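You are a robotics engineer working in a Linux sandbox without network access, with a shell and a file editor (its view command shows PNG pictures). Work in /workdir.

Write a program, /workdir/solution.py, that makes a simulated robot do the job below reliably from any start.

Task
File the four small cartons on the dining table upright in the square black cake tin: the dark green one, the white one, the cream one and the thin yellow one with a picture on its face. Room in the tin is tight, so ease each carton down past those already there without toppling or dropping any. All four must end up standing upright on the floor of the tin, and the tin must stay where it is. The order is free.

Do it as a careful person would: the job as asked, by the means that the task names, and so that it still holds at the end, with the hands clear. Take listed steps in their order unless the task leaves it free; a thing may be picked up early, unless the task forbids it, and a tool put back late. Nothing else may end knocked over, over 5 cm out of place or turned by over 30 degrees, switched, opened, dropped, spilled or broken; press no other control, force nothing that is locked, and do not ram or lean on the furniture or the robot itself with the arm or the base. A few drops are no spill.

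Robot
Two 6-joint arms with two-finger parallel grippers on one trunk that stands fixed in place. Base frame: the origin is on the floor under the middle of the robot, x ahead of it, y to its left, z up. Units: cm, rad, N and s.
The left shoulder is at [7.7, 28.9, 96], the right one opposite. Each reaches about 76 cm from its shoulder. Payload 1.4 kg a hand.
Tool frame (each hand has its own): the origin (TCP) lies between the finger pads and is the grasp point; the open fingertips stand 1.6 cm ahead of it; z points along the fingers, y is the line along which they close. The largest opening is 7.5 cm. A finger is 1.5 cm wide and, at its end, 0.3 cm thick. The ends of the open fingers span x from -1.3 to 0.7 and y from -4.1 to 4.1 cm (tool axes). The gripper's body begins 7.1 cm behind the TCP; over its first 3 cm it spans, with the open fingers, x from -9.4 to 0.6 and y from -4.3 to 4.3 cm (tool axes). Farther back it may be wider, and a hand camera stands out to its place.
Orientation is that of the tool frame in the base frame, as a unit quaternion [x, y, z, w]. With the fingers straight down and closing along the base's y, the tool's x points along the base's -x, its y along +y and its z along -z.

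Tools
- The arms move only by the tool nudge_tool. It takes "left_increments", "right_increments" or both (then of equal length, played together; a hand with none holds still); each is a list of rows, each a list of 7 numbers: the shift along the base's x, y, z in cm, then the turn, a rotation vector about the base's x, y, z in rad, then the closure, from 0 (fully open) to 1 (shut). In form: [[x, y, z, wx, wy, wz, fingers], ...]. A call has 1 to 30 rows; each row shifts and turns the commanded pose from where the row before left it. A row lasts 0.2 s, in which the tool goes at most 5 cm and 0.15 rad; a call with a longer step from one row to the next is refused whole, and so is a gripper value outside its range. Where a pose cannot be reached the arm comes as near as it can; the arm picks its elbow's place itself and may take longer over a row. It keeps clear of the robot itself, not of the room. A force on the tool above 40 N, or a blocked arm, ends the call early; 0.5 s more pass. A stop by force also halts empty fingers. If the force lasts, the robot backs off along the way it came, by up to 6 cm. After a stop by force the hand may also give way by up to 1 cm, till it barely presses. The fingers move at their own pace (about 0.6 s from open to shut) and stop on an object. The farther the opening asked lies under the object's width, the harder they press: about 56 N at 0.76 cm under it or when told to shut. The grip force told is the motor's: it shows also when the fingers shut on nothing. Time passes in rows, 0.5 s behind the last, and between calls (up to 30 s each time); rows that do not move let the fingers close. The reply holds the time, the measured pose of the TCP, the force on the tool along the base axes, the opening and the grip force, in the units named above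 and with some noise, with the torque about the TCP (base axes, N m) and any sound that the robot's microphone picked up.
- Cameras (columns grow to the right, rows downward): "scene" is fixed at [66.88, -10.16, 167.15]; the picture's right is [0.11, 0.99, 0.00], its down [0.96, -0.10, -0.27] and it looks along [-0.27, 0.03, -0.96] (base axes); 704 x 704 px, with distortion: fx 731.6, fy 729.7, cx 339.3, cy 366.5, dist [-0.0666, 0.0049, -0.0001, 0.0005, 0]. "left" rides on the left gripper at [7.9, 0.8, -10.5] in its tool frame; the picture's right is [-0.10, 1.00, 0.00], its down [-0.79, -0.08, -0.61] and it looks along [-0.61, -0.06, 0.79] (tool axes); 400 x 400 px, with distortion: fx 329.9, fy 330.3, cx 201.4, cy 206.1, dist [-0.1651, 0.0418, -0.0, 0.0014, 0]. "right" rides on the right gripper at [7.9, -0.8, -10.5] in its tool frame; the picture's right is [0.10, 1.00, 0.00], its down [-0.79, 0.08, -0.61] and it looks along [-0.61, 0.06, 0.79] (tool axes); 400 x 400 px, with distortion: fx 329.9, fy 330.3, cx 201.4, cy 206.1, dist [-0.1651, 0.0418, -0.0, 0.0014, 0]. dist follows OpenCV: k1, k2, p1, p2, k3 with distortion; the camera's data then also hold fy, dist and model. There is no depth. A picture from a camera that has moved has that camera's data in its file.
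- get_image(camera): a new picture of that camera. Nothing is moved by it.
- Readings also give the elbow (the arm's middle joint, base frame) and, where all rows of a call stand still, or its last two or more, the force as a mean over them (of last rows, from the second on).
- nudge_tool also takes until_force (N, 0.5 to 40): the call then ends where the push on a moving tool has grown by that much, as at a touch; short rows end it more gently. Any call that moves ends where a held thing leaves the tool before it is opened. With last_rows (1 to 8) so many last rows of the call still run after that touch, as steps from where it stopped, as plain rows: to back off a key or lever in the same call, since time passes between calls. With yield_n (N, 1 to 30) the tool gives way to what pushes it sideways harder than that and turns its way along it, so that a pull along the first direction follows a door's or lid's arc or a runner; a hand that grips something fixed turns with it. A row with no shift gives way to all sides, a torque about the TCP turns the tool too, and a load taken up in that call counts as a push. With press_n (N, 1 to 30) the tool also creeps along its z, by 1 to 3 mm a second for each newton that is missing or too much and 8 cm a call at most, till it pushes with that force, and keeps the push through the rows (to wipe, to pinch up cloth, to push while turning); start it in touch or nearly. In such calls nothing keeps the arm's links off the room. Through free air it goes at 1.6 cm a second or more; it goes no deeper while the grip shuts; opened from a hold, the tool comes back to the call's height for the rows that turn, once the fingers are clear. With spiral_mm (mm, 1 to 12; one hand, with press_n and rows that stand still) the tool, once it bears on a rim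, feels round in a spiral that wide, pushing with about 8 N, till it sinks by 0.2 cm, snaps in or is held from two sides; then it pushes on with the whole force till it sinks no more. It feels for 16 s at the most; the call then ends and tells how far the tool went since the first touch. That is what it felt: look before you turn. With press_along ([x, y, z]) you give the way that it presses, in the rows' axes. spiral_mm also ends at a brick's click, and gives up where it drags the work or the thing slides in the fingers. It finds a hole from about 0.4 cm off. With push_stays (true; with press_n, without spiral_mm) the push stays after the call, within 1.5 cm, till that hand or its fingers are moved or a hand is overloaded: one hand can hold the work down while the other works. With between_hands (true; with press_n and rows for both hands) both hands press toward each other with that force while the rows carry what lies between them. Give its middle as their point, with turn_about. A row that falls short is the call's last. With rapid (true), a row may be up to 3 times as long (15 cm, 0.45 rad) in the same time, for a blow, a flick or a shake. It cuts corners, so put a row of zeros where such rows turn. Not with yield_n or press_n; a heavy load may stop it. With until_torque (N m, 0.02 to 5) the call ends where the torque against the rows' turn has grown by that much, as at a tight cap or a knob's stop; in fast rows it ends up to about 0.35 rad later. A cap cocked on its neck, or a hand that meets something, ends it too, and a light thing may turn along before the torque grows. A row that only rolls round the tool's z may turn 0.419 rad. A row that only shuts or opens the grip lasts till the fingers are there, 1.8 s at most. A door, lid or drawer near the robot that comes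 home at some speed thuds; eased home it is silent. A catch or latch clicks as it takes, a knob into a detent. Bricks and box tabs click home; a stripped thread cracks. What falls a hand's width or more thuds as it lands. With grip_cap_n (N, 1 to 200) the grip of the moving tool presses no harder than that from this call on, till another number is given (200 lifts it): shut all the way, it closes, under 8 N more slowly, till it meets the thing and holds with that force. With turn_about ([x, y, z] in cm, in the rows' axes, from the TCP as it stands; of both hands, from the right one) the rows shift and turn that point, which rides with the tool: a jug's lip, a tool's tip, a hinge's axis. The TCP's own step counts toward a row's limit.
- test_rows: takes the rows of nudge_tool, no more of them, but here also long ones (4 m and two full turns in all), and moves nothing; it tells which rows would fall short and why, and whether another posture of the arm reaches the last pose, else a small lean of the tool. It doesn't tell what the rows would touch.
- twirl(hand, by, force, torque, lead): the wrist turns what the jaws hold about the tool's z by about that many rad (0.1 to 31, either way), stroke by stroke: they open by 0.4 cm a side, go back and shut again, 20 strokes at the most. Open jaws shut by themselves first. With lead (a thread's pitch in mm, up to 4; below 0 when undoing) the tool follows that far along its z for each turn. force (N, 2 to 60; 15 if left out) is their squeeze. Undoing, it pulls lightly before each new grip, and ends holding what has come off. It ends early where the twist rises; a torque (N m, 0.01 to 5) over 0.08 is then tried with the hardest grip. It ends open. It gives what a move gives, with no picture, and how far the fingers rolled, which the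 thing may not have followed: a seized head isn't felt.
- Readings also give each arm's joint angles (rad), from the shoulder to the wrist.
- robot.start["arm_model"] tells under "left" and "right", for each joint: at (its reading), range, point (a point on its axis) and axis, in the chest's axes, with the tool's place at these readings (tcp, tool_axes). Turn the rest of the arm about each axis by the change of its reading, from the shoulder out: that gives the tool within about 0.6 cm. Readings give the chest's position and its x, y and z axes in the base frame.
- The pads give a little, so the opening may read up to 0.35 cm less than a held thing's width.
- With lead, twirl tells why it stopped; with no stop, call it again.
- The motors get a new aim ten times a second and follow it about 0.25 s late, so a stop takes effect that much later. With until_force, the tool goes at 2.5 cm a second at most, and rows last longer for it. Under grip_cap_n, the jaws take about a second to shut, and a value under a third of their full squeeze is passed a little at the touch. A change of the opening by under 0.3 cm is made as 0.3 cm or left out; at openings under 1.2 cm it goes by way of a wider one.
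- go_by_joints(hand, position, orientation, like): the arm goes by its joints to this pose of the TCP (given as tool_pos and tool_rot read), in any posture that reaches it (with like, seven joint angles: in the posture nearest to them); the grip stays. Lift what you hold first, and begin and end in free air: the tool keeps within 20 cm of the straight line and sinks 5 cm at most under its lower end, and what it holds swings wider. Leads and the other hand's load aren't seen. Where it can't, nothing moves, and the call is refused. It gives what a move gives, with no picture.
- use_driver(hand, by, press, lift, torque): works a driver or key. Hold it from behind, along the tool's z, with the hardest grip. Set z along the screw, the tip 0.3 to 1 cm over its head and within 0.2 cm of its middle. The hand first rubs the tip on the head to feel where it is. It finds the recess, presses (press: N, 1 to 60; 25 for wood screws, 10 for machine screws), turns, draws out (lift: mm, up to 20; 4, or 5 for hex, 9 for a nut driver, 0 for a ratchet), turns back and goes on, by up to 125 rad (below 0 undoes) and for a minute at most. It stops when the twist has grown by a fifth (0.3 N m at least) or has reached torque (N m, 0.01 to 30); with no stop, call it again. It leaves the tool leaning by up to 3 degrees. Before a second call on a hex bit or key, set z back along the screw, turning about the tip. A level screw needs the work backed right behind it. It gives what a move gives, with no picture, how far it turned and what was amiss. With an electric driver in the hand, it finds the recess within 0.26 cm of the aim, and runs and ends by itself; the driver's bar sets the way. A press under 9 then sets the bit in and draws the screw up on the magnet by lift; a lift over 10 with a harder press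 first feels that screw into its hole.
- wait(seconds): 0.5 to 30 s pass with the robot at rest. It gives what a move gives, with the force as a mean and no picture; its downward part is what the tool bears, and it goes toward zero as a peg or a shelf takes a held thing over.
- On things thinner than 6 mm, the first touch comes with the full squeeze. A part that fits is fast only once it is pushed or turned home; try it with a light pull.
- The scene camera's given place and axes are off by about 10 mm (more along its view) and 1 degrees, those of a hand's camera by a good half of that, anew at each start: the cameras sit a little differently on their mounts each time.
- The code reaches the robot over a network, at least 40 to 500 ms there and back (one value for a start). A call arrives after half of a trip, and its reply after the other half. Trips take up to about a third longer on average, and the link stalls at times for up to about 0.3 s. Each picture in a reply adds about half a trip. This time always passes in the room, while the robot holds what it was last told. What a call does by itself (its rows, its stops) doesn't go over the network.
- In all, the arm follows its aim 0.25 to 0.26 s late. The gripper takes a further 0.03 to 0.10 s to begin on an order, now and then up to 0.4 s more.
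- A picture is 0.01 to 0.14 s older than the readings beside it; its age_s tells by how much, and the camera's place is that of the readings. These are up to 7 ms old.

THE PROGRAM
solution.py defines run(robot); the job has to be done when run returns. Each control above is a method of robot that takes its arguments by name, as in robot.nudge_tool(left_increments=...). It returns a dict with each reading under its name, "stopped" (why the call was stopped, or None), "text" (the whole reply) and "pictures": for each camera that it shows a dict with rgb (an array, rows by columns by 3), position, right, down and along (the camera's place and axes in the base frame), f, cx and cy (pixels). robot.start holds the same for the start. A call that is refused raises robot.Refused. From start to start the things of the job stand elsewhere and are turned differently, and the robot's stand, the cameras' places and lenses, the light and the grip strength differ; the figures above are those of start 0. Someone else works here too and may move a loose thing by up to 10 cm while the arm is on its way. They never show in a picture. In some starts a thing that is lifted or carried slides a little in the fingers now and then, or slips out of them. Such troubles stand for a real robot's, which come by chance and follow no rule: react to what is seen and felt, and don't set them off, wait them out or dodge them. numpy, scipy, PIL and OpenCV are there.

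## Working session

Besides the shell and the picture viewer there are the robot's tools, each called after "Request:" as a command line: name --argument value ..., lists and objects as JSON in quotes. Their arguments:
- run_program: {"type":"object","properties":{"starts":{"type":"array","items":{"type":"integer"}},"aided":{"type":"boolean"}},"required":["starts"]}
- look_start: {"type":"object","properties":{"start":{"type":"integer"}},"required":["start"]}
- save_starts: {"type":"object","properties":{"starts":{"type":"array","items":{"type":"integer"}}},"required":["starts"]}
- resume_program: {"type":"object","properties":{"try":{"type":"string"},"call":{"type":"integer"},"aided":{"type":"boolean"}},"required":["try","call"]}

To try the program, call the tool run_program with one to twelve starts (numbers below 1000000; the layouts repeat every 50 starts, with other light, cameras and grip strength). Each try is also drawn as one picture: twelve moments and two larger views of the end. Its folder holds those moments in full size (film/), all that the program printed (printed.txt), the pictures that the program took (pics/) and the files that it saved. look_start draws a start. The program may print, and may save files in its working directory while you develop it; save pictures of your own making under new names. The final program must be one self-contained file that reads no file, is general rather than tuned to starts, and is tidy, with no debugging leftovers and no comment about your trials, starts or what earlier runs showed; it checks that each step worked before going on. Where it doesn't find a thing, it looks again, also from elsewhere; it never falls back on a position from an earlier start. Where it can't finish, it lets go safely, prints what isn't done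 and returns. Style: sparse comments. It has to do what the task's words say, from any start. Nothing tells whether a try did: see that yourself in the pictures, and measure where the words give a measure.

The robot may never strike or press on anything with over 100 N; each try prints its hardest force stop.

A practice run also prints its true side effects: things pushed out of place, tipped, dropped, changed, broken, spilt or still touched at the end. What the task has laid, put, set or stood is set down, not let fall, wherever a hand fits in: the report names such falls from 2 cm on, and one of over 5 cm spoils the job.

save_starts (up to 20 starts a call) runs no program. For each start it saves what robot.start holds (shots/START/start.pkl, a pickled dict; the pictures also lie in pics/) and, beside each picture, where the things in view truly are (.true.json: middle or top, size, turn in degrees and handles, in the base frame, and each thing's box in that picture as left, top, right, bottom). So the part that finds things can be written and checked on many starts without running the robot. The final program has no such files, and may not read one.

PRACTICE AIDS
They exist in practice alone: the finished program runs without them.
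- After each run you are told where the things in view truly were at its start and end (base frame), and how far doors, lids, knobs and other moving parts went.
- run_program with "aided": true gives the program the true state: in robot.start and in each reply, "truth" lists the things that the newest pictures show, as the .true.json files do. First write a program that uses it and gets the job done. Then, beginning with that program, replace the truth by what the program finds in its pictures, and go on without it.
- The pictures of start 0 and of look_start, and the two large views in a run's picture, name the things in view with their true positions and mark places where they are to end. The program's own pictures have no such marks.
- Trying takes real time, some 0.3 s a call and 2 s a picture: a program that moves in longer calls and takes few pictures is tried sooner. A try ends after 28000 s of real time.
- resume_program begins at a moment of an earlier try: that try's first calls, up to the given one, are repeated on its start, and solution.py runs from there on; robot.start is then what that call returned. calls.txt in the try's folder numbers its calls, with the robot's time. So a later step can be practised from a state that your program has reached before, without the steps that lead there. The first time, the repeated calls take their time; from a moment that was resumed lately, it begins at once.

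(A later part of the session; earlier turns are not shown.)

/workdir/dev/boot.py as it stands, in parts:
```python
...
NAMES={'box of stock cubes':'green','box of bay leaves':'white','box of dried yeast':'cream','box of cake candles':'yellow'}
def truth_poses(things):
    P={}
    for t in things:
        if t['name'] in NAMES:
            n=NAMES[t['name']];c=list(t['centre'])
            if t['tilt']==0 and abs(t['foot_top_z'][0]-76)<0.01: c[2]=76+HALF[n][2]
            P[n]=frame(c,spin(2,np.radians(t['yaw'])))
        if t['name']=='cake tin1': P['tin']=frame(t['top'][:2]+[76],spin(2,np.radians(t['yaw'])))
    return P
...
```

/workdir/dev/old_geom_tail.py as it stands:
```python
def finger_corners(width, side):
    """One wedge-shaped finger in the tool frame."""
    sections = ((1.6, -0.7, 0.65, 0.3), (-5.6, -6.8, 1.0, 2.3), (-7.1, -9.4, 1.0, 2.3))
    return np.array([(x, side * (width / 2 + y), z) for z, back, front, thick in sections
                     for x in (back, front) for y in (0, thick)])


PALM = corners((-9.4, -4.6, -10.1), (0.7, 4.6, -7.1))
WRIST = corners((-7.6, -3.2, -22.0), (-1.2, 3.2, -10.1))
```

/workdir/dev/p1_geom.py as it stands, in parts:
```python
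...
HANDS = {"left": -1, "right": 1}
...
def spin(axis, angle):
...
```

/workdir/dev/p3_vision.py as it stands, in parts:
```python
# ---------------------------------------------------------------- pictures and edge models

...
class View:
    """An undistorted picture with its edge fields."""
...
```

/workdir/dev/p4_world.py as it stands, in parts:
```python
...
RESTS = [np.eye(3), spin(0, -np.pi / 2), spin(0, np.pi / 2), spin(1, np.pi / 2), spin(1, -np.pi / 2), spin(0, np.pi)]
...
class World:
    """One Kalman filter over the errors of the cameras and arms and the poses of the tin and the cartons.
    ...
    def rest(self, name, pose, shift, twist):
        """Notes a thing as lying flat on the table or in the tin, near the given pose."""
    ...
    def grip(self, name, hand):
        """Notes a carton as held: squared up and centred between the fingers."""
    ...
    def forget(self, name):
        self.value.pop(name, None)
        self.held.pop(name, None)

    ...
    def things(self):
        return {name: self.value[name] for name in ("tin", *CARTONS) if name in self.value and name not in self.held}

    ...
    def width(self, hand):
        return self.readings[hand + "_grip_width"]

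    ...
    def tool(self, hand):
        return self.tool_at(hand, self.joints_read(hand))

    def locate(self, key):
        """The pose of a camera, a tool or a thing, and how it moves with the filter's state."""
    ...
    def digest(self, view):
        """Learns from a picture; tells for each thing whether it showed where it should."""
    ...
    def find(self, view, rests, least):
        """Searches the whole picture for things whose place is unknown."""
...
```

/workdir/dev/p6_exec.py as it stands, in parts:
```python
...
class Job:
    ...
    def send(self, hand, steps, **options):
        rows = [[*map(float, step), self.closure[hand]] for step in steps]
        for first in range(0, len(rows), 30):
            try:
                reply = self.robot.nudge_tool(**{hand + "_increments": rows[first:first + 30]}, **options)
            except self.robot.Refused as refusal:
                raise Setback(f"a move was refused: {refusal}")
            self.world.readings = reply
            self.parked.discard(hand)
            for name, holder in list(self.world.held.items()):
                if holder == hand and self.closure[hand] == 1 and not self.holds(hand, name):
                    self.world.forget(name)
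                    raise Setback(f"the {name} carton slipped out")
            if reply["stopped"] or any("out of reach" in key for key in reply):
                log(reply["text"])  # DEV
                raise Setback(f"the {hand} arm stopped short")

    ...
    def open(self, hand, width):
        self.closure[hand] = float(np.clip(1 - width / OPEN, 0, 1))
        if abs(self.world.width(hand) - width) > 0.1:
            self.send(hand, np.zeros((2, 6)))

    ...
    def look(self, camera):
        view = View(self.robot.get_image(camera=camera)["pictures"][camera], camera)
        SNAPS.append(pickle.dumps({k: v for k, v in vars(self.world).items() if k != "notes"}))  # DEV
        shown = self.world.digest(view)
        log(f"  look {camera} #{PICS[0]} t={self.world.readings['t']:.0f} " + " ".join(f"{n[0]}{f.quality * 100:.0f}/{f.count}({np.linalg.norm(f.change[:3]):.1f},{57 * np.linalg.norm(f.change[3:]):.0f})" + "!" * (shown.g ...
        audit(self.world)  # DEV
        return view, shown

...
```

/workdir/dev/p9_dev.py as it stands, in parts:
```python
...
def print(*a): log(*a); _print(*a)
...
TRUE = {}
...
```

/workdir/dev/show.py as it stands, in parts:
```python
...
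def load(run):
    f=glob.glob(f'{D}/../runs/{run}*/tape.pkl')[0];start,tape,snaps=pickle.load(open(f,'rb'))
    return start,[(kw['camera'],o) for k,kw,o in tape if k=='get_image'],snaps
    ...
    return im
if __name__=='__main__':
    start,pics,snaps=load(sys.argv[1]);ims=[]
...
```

```bash
cd /workdir/dev; grep -vE "route|settle" ../runs/007_start73/log.txt | cut -c1-150 | head -90
```

```text
  look scene #1 t=8 
   found tin 1.10 at [71.2 -2.9 76.4] up [-0.  0.  1.]
   found green 1.00 at [ 58.2 -15.4  80.6] up [-0.  0.  1.]
   found cream 0.97 at [ 65.5 -25.1  80.8] up [0. 0. 1.]
   found white 0.93 at [48.   4.1 81. ] up [0. 0. 1.]
   found yellow 0.90 at [34.3  9.4 81. ] up [ 0. -0.  1.]
MOVE yellow right tilt 70 span 2.0 to [0.   2.17 5.4 ] cost 8.2
  look right #2 t=18 f84/126(0.0,0) w82/292(0.6,4) t82/243(0.3,0) g86/148(0.0,1)
  look right #3 t=21 f86/126(0.0,0) w76/187(0.3,1) t91/156(0.1,0) y84/69(0.0,0)
MOVE yellow right tilt 70 span 2.0 to [0.   2.17 5.4 ] cost 8.1
  look right #4 t=28 f84/132(0.0,0) y74/70(0.2,0)
   off 7.5 [-0.17  0.12 -0.25]
  look right #5 t=34 f84/130(0.0,0) y86/186(0.9,1) w63/43(0.1,0)
   off 0 [-0.19  0.01  0.81]
  look right #6 t=36 f82/131(0.0,0) y89/190(0.1,0)
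   off 0 [-0.47  0.07 -0.12]
   shut 1.91 12.1
  look right #7 t=51 y81/192(0.4,0)
     true: yerr [0.4 0.  0.4] yaw 0 tilt 1
   in hand [-0.28  0.02  0.18  0.14 -0.11  0.15] w 1.91
  look right #8 t=56 t81/221(0.5,1) y62/181(0.1,0)
     true: yerr [0.6 0.2 0.9] yaw 0 tilt 0
   in hand [-0.34  0.03  0.22  0.17  0.1   0.15] w 1.91
   down 0.89 F [-5.5, -2.8, 3.6]
   down 0.77 F [-4.7, -1.7, 4.8]
   down 0.73 F [-5.7, -2.2, 4.7]
   release at [0.96 2.12 0.78] lean [-3.25 -0.48] F [-7.5, -3.7, 4.6]
  look right #9 t=67 f79/130(0.0,0) t45/310(0.7,2)! y48/127(0.0,0)
     true: yerr [0.8 0.3 0. ] yaw 0 tilt 0
MOVE green right tilt 60 span 3.5 to [-4.    5.75  4.9 ] cost 6.6
  look right #10 t=76 f94/130(0.0,0) c79/147(0.3,0) g84/108(0.1,0) y78/99(0.1,0) t96/138(0.0,0)
     true: yerr [0.7 0.3 0. ] yaw 0 tilt 0
   off 7.5 [-0.49  0.   -0.08]
   loose yellow [ 0.37 -0.34  0.02 -0.   -0.    0.14] flip False q 0.65 -> 0.80
  look right #11 t=82 f92/130(0.0,0) c84/179(0.2,0) g94/198(0.1,0) t98/171(0.1,0) y79/45(0.1,2)
     true: yerr [0.2 0.4 0. ] yaw 7 tilt 0
   off 0 [ 0.03  0.08 -0.1 ]
   shut 3.43 6.9
  look right #12 t=94 g79/196(0.1,1)
     true: gerr [-0.   0.3  0.4] yaw 0 tilt 2
   in hand [-0.09  0.   -0.   -0.04 -0.55  0.13] w 3.43
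  look right #13 t=100 y77/66(0.4,1) t76/237(0.5,0) g78/134(0.0,1)
     true: gerr [0.1 0.1 0. ] yaw -0 tilt 0 yerr [0.4 0.4 0. ] yaw 6 tilt 0
   in hand [-0.06 -0.   -0.01 -0.03  0.34 -0.06] w 3.43
   down 0.05 F [-2.0, -0.4, 2.5]
   release at [-3.76  5.85  0.  ] lean [-0.84 -0.24] F [-3.0, -3.0, 2.3]
  look right #14 t=110 f87/130(0.0,0) y79/98(0.0,0) g88/108(0.1,0) t74/220(0.1,0)
     true: yerr [0.3 0.4 0. ] yaw 6 tilt 0
MOVE cream right tilt 60 span 3.0 to [ 0.   -6.    5.15] cost 4.0
  look right #15 t=119 f71/130(0.0,0) c71/108(0.4,0)
   off 7.5 [ 0.34 -0.21  0.06]
  look right #16 t=126 f73/130(0.0,0) c80/185(0.2,0)
   off 0 [ 0.16 -0.07  0.04]
   shut 2.96 9.8
   loose yellow [ 0.52 -0.23 -0.02  0.   -0.   -0.08] flip False q 0.43 -> 0.72
  look right #17 t=137 c73/195(0.0,0) t82/56(0.2,0) y73/96(0.0,0)
     true: cerr [0.  0.4 0. ] yaw 0 tilt 2
   in hand [-0.01  0.01  0.02  0.04 -0.06  0.25] w 2.96
  look right #18 t=141 c79/194(0.1,0) y75/189(0.2,0) t90/173(0.3,0)
     true: cerr [0.1 0.2 0.1] yaw 0 tilt 0
   in hand [-0.08  0.02  0.08  0.12  0.06  0.31] w 2.96
   down 0.07 F [-2.0, -1.5, 1.8]
   release at [ 0.25 -6.05  0.09] lean [-0.63  0.32] F [-1.1, -1.1, 2.6]
  look right #19 t=150 f75/130(0.0,0) y78/184(0.2,0) c79/131(0.1,0) t95/125(0.1,0)
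MOVE white right tilt 50 span 3.5 to [-4.5  -1.92  5.4 ] cost 2.2
  look right #20 t=159 f82/130(0.0,0) w88/129(0.4,0)
   off 7.5 [0.49 0.19 0.38]
  look right #21 t=166 f85/130(0.0,0) w84/187(0.2,0)
   off 0 [0.23 0.06 0.04]
   shut 3.39 12.5
  look right #22 t=179 w79/197(0.2,1) y92/79(0.4,0) g90/59(0.1,1) c94/58(0.1,0) t98/25(0.1,0)
     true: werr [0.3 0.1 0.2] yaw 1 tilt 1
   in hand [-0.13  0.    0.14 -0.03  0.7   0.1 ] w 3.39
   loose yellow [ 1.12  0.17 -0.    0.   -0.    0.11] flip False q 0.65 -> 0.86
  look right #23 t=185 w85/134(0.2,1) c80/81(0.1,0) g74/97(0.0,0) t56/231(0.0,0) y77/36(1.5,10)
     true: werr [ 0.3  0.1 -0. ] yaw 0 tilt 1 yerr [-0.4 -1.7 -0. ] yaw 17 tilt 0
   in hand [-0.25  0.01  0.27  0.09  1.66  0.02] w 3.39
   down 0.52 F [2.4, 1.7, -1.8]
   down 0.60 F [-5.2, -2.2, 0.3]
   down 0.55 F [0.6, 0.6, 1.7]
   release at [-4.18 -2.    0.62] lean [-1.24 -0.08] F [-0.5, 0.5, 1.2]
  look right #24 t=198 f73/130(0.0,0) g83/185(0.2,0) w94/137(0.3,1) c73/134(0.0,0) y80/117(0.6,7) t58/115(0.0,0)
     true: yerr [ 0.1 -2.  -0. ] yaw 11 tilt 0
   loose yellow [-1.07 -1.8   0.    0.   -0.   -0.17] flip False q 0.13 -> 0.96
  look scene #25 t=209 g82/143(0.1,0) c95/134(0.1,0) t92/388(0.0,0) w87/114(0.2,0) y90/104(0.0,0)
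All four cartons stand in the tin.
```

```bash
cd /workdir/dev; export OMP_NUM_THREADS=1 OPENBLAS_NUM_THREADS=1; python3 show.py 007_start73 8 9 11 23 | cut -c1-400
```

```text
8 right {'tin': (0.81, 221, [-0.24, -0.03, -0.44, -0.0, 0.02, -0.0]), 'yellow': (0.62, 181, [-0.05, -0.01, 0.05, -0.0, -0.0, -0.0])} {'tin': True, 'green': None, 'white': None, 'cream': None, 'yellow': True}
9 right {'fingers': (0.79, 130, [0.02, -0.0, -0.0, -0.0, -0.0, -0.0]), 'tin': (0.45, 310, [0.27, 0.16, 0.58, 0.02, -0.02, 0.0]), 'yellow': (0.48, 127, [-0.04, -0.02, -0.01, 0.0, 0.0, -0.0])} {'tin': False, 'green': None, 'white': None, 'cream': None, 'yellow': True}
   loose yellow [ 0.37 -0.34  0.02 -0.   -0.    0.14] flip False q 0.65 -> 0.80
11 right {'fingers': (0.92, 130, [0.01, 0.0, -0.02, -0.0, -0.0, 0.0]), 'cream': (0.84, 179, [0.06, -0.1, 0.14, -0.0, 0.0, -0.0]), 'green': (0.94, 198, [-0.02, -0.04, 0.03, -0.0, -0.0, -0.0]), 'tin': (0.98, 171, [-0.04, 0.01, -0.07, -0.0, 0.01, -0.0]), 'yellow': (0.79, 45, [0.08, 0.12, 0.02, -0.0, -0.0, -0.03])} {'cream': True, 'green': True, 'tin': True, 'white': None, 'yellow': True}
   loose yellow [ 1.12  0.17 -0.    0.   -0.    0.11] flip False q 0.65 -> 0.86
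23 right {'white': (0.85, 134, [-0.18, -0.03, 0.01, 0.0, -0.02, -0.0]), 'cream': (0.8, 81, [0.03, 0.07, 0.1, -0.0, 0.0, 0.0]), 'green': (0.74, 97, [-0.02, 0.02, 0.01, -0.0, -0.0, 0.0]), 'tin': (0.56, 231, [0.01, -0.0, 0.01, -0.0, 0.0, -0.0]), 'yellow': (0.77, 36, [0.18, 1.47, -0.0, 0.0, -0.0, 0.18])} {'white': True, 'cream': True, 'green': True, 'tin': True, 'yellow': True}
```

View /workdir/view/a.png

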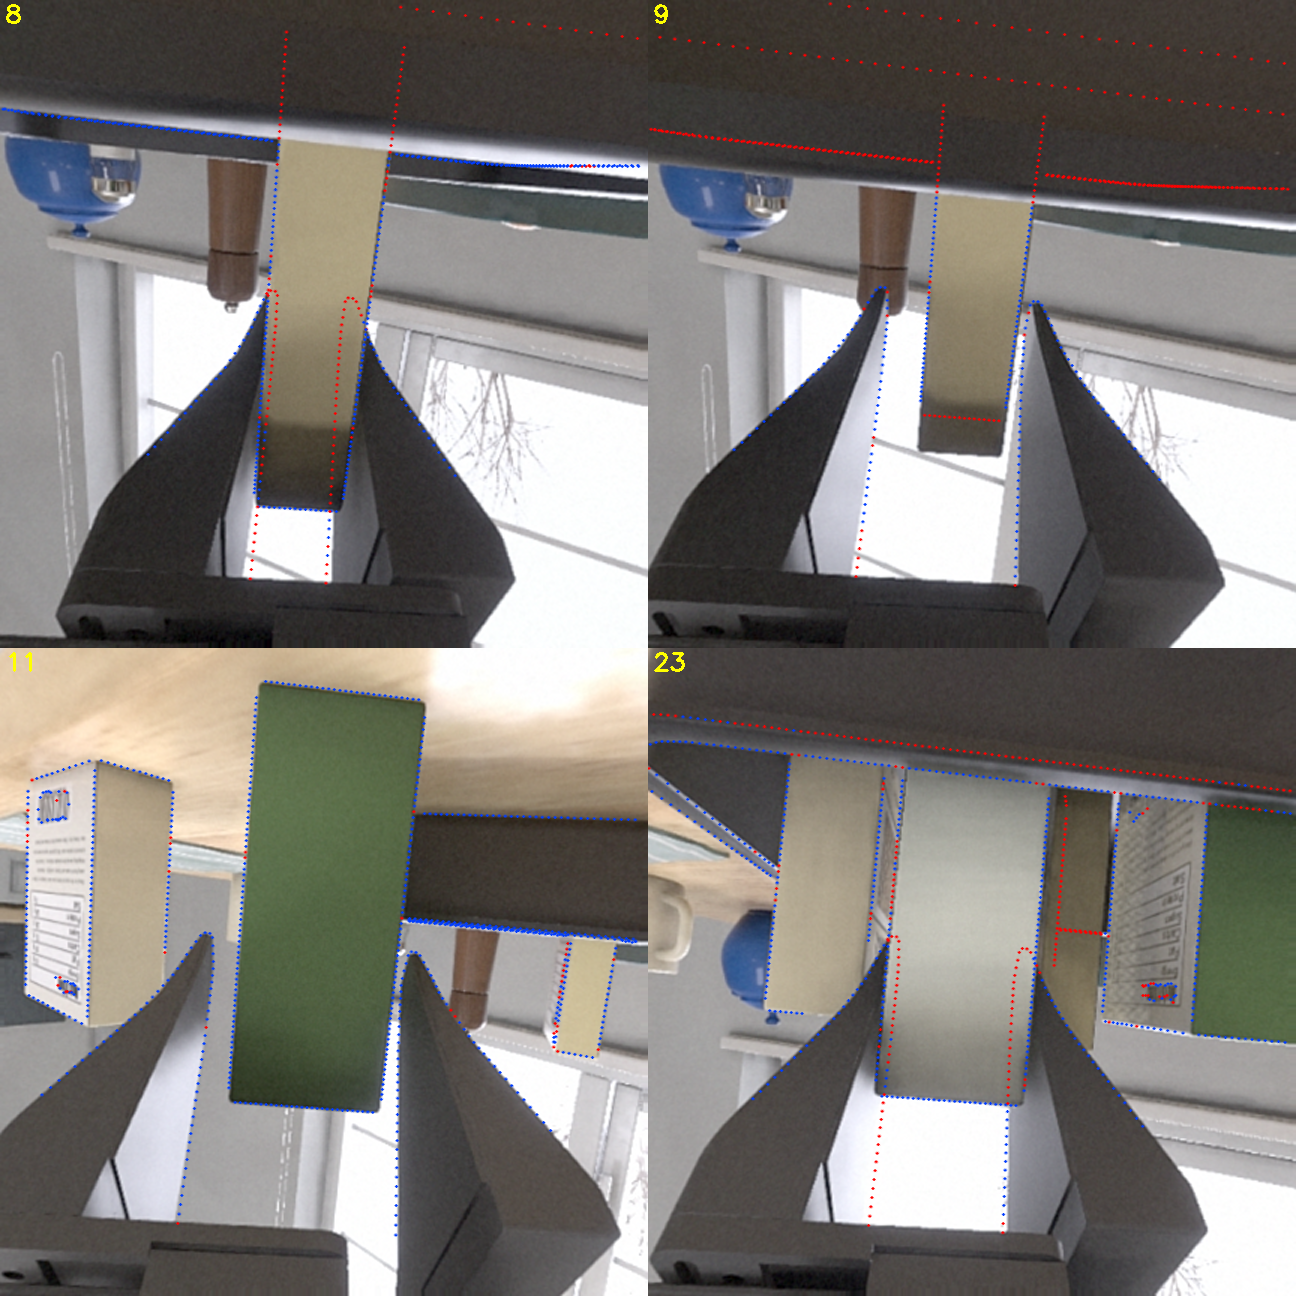

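```bash
cd /workdir/dev; mkdir -p old; cp p*.py old/; cat > replay.py <<'E'
from boot import *
import sys,copy
def tape_of(run):
    f=glob.glob(f'{D}/../runs/{run}*/tape.pkl')[0];return pickle.load(open(f,'rb'))[:2]
def errors(W,o,TRUE):
    out={}
    for t in o.get('truth',[]):
        if t['name']=='cake tin1': TRUE['tin']=np.array(t['top'][:2]+[76.]),t['yaw'],0
        if t['name'] in NAMES: TRUE[NAMES[t['name']]]=np.array(t['centre']),t['yaw'],t['tilt']
    if 'tin' not in W.value or 'tin' not in TRUE: return out
    T=W.value['tin'];dy=(np.degrees(np.arctan2(T[1,0],T[0,0]))-TRUE['tin'][1]+45)%90-45
    for t in o.get('truth',[]):
        n=NAMES.get(t['name'])
        if n in W.value:
            P=W.locate(n)[0];e=P[:3,3]-T[:3,3]-spin(2,np.radians(dy))@(TRUE[n][0]-TRUE['tin'][0])
            out[n]=np.r_[e,(np.degrees(np.arctan2(P[1,0],P[0,0]))-dy-t['yaw']+180)%360-180]
    return out
def replay(run,verbose=False,upto=999,hook=None):
    start,tape=tape_of(run);W=World(start);k=0;TRUE={};closure={'left':0,'right':0};held=[];free=[];missed=[]
    for h in HANDS: W.digest(View(start['pictures'][h],h))
    for call,kw,o in tape:
        if call=='get_image':
            k+=1
            if k>upto: break
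            cam=kw['camera'];v=View(o['pictures'][cam],cam)
            if hook: hook(k,W,v)
            sh=W.digest(v);notes=dict(W.notes)
            if cam=='scene':
                for n in sh:
                    if sh[n] is False and n not in W.held: W.forget(n)
                W.find(v,RESTS[:1],0.68);W.find(v,RESTS,0.58)
            missed+=[f'{k}{n[0]}' for n in sh if sh[n] is False]
            E=errors(W,o,TRUE)
            for n,e in E.items(): (held if n in W.held else free).append(np.r_[e,k])
            if verbose: print(k,cam,' '.join(f"{n[0]}{f.quality*100:.0f}/{f.count}({np.linalg.norm(f.change[:3]):.1f},{57*np.linalg.norm(f.change[3:]):.0f})"+'!'*(sh.get(n) is False) for n,f in notes.items()),'|',' '.join(f"{n[0]}{e.round(1)}" for n,e in E.items() if n in W.held or np.linalg.norm(e[:3])>.35 or abs(e[3])>3))
        elif call=='nudge_tool':
            h='left' if 'left_increments' in kw else 'right';c=kw[h+'_increments'][-1][6]
            if closure[h]==1 and c<1:
                for n in [n for n,x in W.held.items() if x==h]: W.rest(n,W.locate(n)[0],0.25,0.04)
            W.readings=o
            if c==1 and closure[h]<1:
                T=W.tool(h);n=min([n for n in W.things() if n!='tin'],key=lambda n:np.linalg.norm(W.value[n][:3,3]-T[:3,3]));W.grip(n,h)
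            if c==1 and o[h+'_grip_width']<1:
                for n in list(W.held): W.forget(n)
            closure[h]=c
    return W,np.array(held).reshape(-1,5),np.array(free).reshape(-1,5),missed
def summary(r):
    W,H,F,m=replay(r,len(sys.argv)==2)
    s=lambda A: f"xy rms {np.sqrt((A[:,:2]**2).sum(1).mean()):.2f} max {np.hypot(A[:,0],A[:,1]).max():.2f}@{A[np.hypot(A[:,0],A[:,1]).argmax(),4]:.0f} z {np.abs(A[:,2]).max():.2f} yaw {np.abs(A[:,3]).max():.0f}" if len(A) else '-'
    return f"{r} held {s(H)} | free {s(F)} missed {' '.join(m)}"
if __name__=='__main__':
    import multiprocessing as mp
    with mp.Pool(2) as p:
        for s in p.imap(summary,sys.argv[1:]): print(s,flush=True)
E
export OMP_NUM_THREADS=1 OPENBLAS_NUM_THREADS=1; time python3 replay.py 007_start{51,53,58,66,73} | grep -v -E "found|loose"
```

```text
007_start51 held xy rms 0.20 max 0.32@11 z 0.15 yaw 1 | free xy rms 0.17 max 0.39@13 z 0.07 yaw 1 missed 
007_start53 held xy rms 0.15 max 0.19@18 z 0.23 yaw 1 | free xy rms 0.11 max 0.18@1 z 0.06 yaw 1 missed 
007_start58 held xy rms 0.23 max 0.39@24 z 0.16 yaw 1 | free xy rms 0.24 max 0.80@2 z 0.10 yaw 1 missed 25y
007_start66 held xy rms 0.21 max 0.34@25 z 0.10 yaw 1 | free xy rms 0.14 max 0.45@21 z 0.06 yaw 4 missed 
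007_start73 held xy rms 0.36 max 0.62@8 z 0.94 yaw 1 | free xy rms 0.36 max 2.04@24 z 0.07 yaw 17 missed 9t
real	0m29.543s
user	0m49.547s
sys	0m0.824s
```

```bash
cd /workdir/dev; cat t_det.py t_world.py t_plan.py; ls ../shots | wc -l; sed -n '1,6p;/^def\|^@/,$p' p2_print.py | cut -c1-160
```

```text
from boot import *
import sys,kin,errm
q=np.array([.3,.4,1.5,.5,1.2,.7])
for h in HANDS:
    a=arm_chain(h,q);b=errm.chain(h,q);assert all(np.allclose(x,y) for x,y in zip(a,b));assert np.allclose(arm_joints(h,a[2]),q),arm_joints(h,a[2])
assert np.allclose(pointing((0,0,0),.4,.7)[:3,:3],kin.tool(.4,.7))
for i in range(int(sys.argv[1]),40,2):
    s=pickle.load(open(f'../shots/{i}/start.pkl','rb'));P=shot_truth(i);v=View(s['pictures']['scene']);cam=v.nominal;t=time.time();out=''
    for n in ['tin',*CARTONS]:
        res=[]
        for k,p in enumerate(sightings(v,cam,n,np.eye(3),3 if n=='tin' else 6)):
          for flip in([0] if n=='tin' else [0,np.pi]):
            pp=moved(p,np.array([0,0,0,0,0,flip]));eye=(inverse(pp)@cam)[:3,3]
            f=align(v,lambda b:thing_edges(n,eye,v.f,b),inverse(cam)@pp,np.diag(np.array([.3,.3,.5,.01,.01,.08])**2))
            pp=moved(pp,f.change);good=n in P and np.linalg.norm(pp[:2,3]-P[n][:2,3])<3.5 and (n=='tin' or pp[:2,0]@P[n][:2,0]>.9)
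            res.append((good,f.quality,k,f.count,f.score,n in P and np.linalg.norm(pp[:2,3]-P[n][:2,3])<3.5,min(P,key=lambda m:np.linalg.norm(pp[:2,3]-P[m][:2,3])) if min(np.linalg.norm(pp[:2,3]-P[m][:2,3]) for m in P)<4 else '.'))
        g=max([r for r in res if r[0]],default=(0,0,9,0,0),key=lambda r:r[1]);b=max([r for r in res if not r[5]],default=(0,0,9,0,0,0,'.'),key=lambda r:r[1]);fl=max([r[4] for r in res if r[5] and not r[0]],default=0)
        if n!='tin': out+=f' {n[0]} {g[1]*100:.0f}/{b[1]*100:.0f}{b[6][0]} d{g[4]-fl:.0f}'
    print(f'{i:2d}',out,flush=True)
from boot import *
import sys
i=int(sys.argv[1]);s=pickle.load(open(f'../shots/{i}/start.pkl','rb'));L=pickle.load(open(f'../runs/004_start{i}/log.pkl','rb'))
W=World(s);P=shot_truth(i)
def rep(): return ' '.join(f"{n[0]}{(difference(p,P[n])[[0,1,5]]*[1,1,57]).round(1)}" for n,p in W.things().items())
for h in HANDS: W.digest(View(s['pictures'][h],h));print(h,W.value[h,'mount'][:3,3],np.sqrt(np.diag(W.cov)[W.slot[h,'mount']]))
W.readings=dict(s)
for h in HANDS: W.readings[h+'_joint angles']=np.insert(arm_joints(h,pointing((30,-44*HANDS[h],103),-.5*HANDS[h],.45)),2,0)
t=time.time();W.find(View(L[0][2]['pictures']['scene']),['tin',*CARTONS],RESTS[:1]);print(rep(),time.time()-t)
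for k,(tag,cam,o) in enumerate(L[1:]):
    if tag not in'vs': continue
    W.readings=o['reading'];v=View(o['pictures'][cam],cam);t=time.time()
    A=inverse(W.locate(cam)[0])@W.value['green'];sh=W.digest(v);B=inverse(W.locate(cam)[0])@W.value['green']
    if k%24<7 or False in sh.values() or k%24==23: print(k,cam[0],''.join({True:n[0].upper(),False:'!'+n[0],None:''}[x] for n,x in sh.items()).ljust(6),(difference(A,B)*[1,1,1,57,57,57]).round(1),round(time.time()-t,1),rep() if k%24 in(0,23) else '')
for h in HANDS: print(np.degrees(W.value[h,'joints']),W.value[h,'base'][:3,3],W.value[h,'mount'][:3,3])
from boot import *
import sys
def mkworld(i):
    s=pickle.load(open(f'../shots/{i}/start.pkl','rb'));W=World(s);P=shot_truth(i)
    W.rest('tin',P['tin'],.1,.01)
    for n in CARTONS: W.rest(n,P[n],.1,.01)
    return W,P
def desc(W,m):
    T=m.place@m.grasp;tin=W.value['tin'];tilt=np.degrees(np.arctan2(T[2,0]*-1,-T[2,2]))
    return f"{m.name[0]}{m.hand[0].upper()}{tilt:.0f}{'W' if span(m.name,m.grasp)>5 else ''}{'' if in_tin(m.place,tin) else '*'}"
if __name__=='__main__':
  for i in range(int(sys.argv[1]),40,2):
    W,P=mkworld(i);spots=[P[n][:2,3]+k*(P['tin'][:2,3]-P[n][:2,3]) for n in CARTONS for k in(.1,.35)]
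    out=[];t=time.time();c0=None
    for k in range(8):
        names=[n for n in CARTONS if not in_tin(W.value[n],W.value['tin'])]
        if not names: break
        m=plan(W,names,spots)
        if m is None: out.append('STUCK');break
        if c0 is None: c0=plan.last[0];t0=time.time()-t
        out.append(desc(W,m));W.rest(m.name,m.place,.1,.01)
    print(f'{i:2d} {c0:5.1f} {t0:.1f}s tin',P['tin'][:2,3].round(),' '.join(out),flush=True)
40
# The print on the cartons in four greys, 64 pixels a row: four tops, then four fronts and the back, on their sides.
PRINT = np.frombuffer(zlib.decompress(base64.b64decode(
    "eNrtXI1ypiAMdJf3f+f7IAkEAQXtNzedwkxtT10I4WeTEO84dtlllwM3/+7dKYWBBAL0rc8lQB+EQHnHfvfK5yXgUwk+r3/qiX98KhQQcMR78VGI"
    "9aXn5/Yj9vMjNTDVGKIgIkb4PEOqNFbCDj5VGtuQZo4kyKHdQIWnPav7LzLHR1T5aQ+iMFqx9i806kbUHew3jqxKQK/2l93bZZddXpawyy67JKap"
    "bwEr+Ei0H46MHKwkLPVB2ByM1Agqy4NN+1AD4cOaiYwFz8zhiLdpdggaPJGoMQohVkemcEFFayIxMuJffbxogbIrRJpNJggzPtUnN8NZWdKx2E1K"
    "7ZRbsd+Ua7pLu4wK325K3NN5l1122eUvlmfbP4yTWahRfGmKR3vdSPLS5XUo1UXaTJ4w1Spw5NcYAEy8nVgUEQgl3YhXThbelktD4BEvCIoZIO4z"
@functools.cache
def print_edges(name):
    """Edge rows of a carton's print, each followed by its face's normal and its scale in cm."""
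    index, half, grain, rows = list(CARTONS).index(name), HALF[name], 0.04, []
    faces = ((PRINT[32 * index:][:32], (1, 0, 0), (0, -1, 0)),
             (PRINT[128 + 48 * index:][:48].T, (1, 0, 0), (0, 0, -1)),
             (PRINT[320:].T, (-1, 0, 0), (0, 0, -1)))
    for tile, right, down in faces:
        axes, normal = np.array([right, down], float), np.cross(down, right)
        extent = np.abs(axes) @ half
        size = np.round(2 * extent / grain).astype(int)
        for scale in (0.06, 0.12, 0.24, 0.48):
            smooth = cv2.GaussianBlur(cv2.resize(tile, size), (0, 0), scale / grain)
            gy, gx = np.gradient(smooth)
            slope = np.hypot(gx, gy)
            spots = np.dstack(np.indices(slope.shape)[::-1])
            ahead = unit(np.dstack([gx, gy]))
            places = (spots + 0.5) / size * 2 * extent - extent
            ridge = (slope >= sample(slope, spots + ahead)) & (slope >= sample(slope, spots - ahead))
            slope *= ridge & (np.abs(places) < extent - 1.6 * scale).all(2)
            least = max(0.4 * slope.max(), 0.12 * grain / scale)
            while slope.max() > least:
                y, x = np.unravel_index(slope.argmax(), slope.shape)
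                direction = np.cross(ahead[y, x] @ axes, normal)
                rows.append(np.r_[places[y, x] @ axes + normal * half, direction, 1, normal, scale])
                cv2.circle(slope, (int(x), int(y)), int((0.1 + 1.4 * scale) / grain), 0, -1)
    return np.array(rows)
```

```bash
cd /workdir/dev; export OMP_NUM_THREADS=1 OPENBLAS_NUM_THREADS=1; sed -i '/^q=np.array/,/^assert np.allclose(pointing/d' t_det.py; (python3 t_det.py 0 > /tmp/d0 & python3 t_det.py 1 > /tmp/d1; wait); sort -n /tmp/d0 /tmp/d1
```

```text
 0  g 89/47y d7 w 91/53c d12 c 93/44w d7 y 90/55g d44
 1  g 93/46y d9 w 90/59c d14 c 84/62w d4 y 79/49g d9
 2  g 89/39. d8 w 84/47c d39 c 82/45w d6 y 79/62g d36
 3  g 93/57y d11 w 89/36y d39 c 88/43g d8 y 81/58g d7
 4  g 86/30c d16 w 84/36c d41 c 84/46w d56 y 0/55g d0
 5  g 94/40c d13 w 88/45g d14 c 88/47g d37 y 76/53g d10
 6  g 85/28w d34 w 85/39c d16 c 82/48w d45 y 46/43w d5
 7  g 97/52c d13 w 90/48c d19 c 86/40g d8 y 76/65g d37
 8  g 82/41y d29 w 81/51c d13 c 85/57w d13 y 78/45g d23
 9  g 82/50y d24 w 78/55c d12 c 77/52w d-0 y 80/37g d3
10  g 85/47c d13 w 85/43y d16 c 91/43w d10 y 86/44g d8
11  g 90/45y d14 w 98/55c d20 c 85/44w d8 y 89/47w d12
12  g 95/45y d13 w 89/38w d12 c 0/37g d0 y 90/62g d10
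13  g 87/42c d61 w 84/54c d32 c 87/45w d15 y 79/45w d46
14  g 81/35c d37 w 82/51c d63 c 79/40w d6 y 81/40g d65
15  g 94/35y d13 w 91/40g d13 c 88/55w d55 y 83/48w d9
16  g 71/35w d10 w 84/34c d21 c 68/50w d57 y 62/46w d0
17  g 94/49y d13 w 89/45y d14 c 75/52w d27 y 83/50g d9
18  g 88/38y d77 w 91/45c d17 c 82/48w d45 y 80/41w d30
19  g 59/44y d38 w 0/48c d-1 c 85/38y d7 y 72/44. d18
20  g 85/47c d26 w 84/59c d46 c 87/44w d9 y 86/55g d36
21  g 89/46y d8 w 89/46c d8 c 86/58w d27 y 78/50g d5
22  g 89/45c d9 w 85/46c d12 c 87/50w d3 y 0/52g d0
23  g 88/47. d9 w 82/49c d11 c 84/47w d5 y 0/62g d0
24  g 91/41y d10 w 92/42c d11 c 86/58w d28 y 86/55w d7
25  g 81/41y d13 w 87/43g d15 c 69/44w d9 y 83/50w d2
26  g 85/46y d7 w 86/47g d12 c 83/45w d21 y 83/50w d8
27  g 82/47y d40 w 89/43c d19 c 84/47w d46 y 90/38c d6
28  g 95/39c d15 w 90/42c d51 c 91/39w d11 y 82/60w d73
29  g 92/53y d9 w 87/45c d14 c 74/51w d3 y 86/53g d4
30  g 75/39y d15 w 85/42y d42 c 88/46w d7 y 85/49g d36
31  g 85/43. d10 w 86/52c d25 c 93/53w d4 y 81/47c d15
32  g 86/44y d13 w 69/47c d9 c 87/35g d55 y 84/47g d10
33  g 88/44y d12 w 96/47y d10 c 81/50w d40 y 87/48g d11
34  g 93/46y d8 w 92/48y d15 c 84/49w d12 y 84/57g d7
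35  g 94/40c d12 w 94/44y d14 c 83/49g d7 y 82/62g d11
36  g 93/48c d14 w 98/43c d12 c 85/51w d45 y 85/53w d13
37  g 91/41c d13 w 92/53c d16 c 86/49w d14 y 74/58g d38
38  g 90/48y d38 w 85/48c d17 c 79/45w d7 y 85/49g d8
39  g 81/47y d24 w 90/46y d16 c 82/51w d37 y 83/45w d6
```

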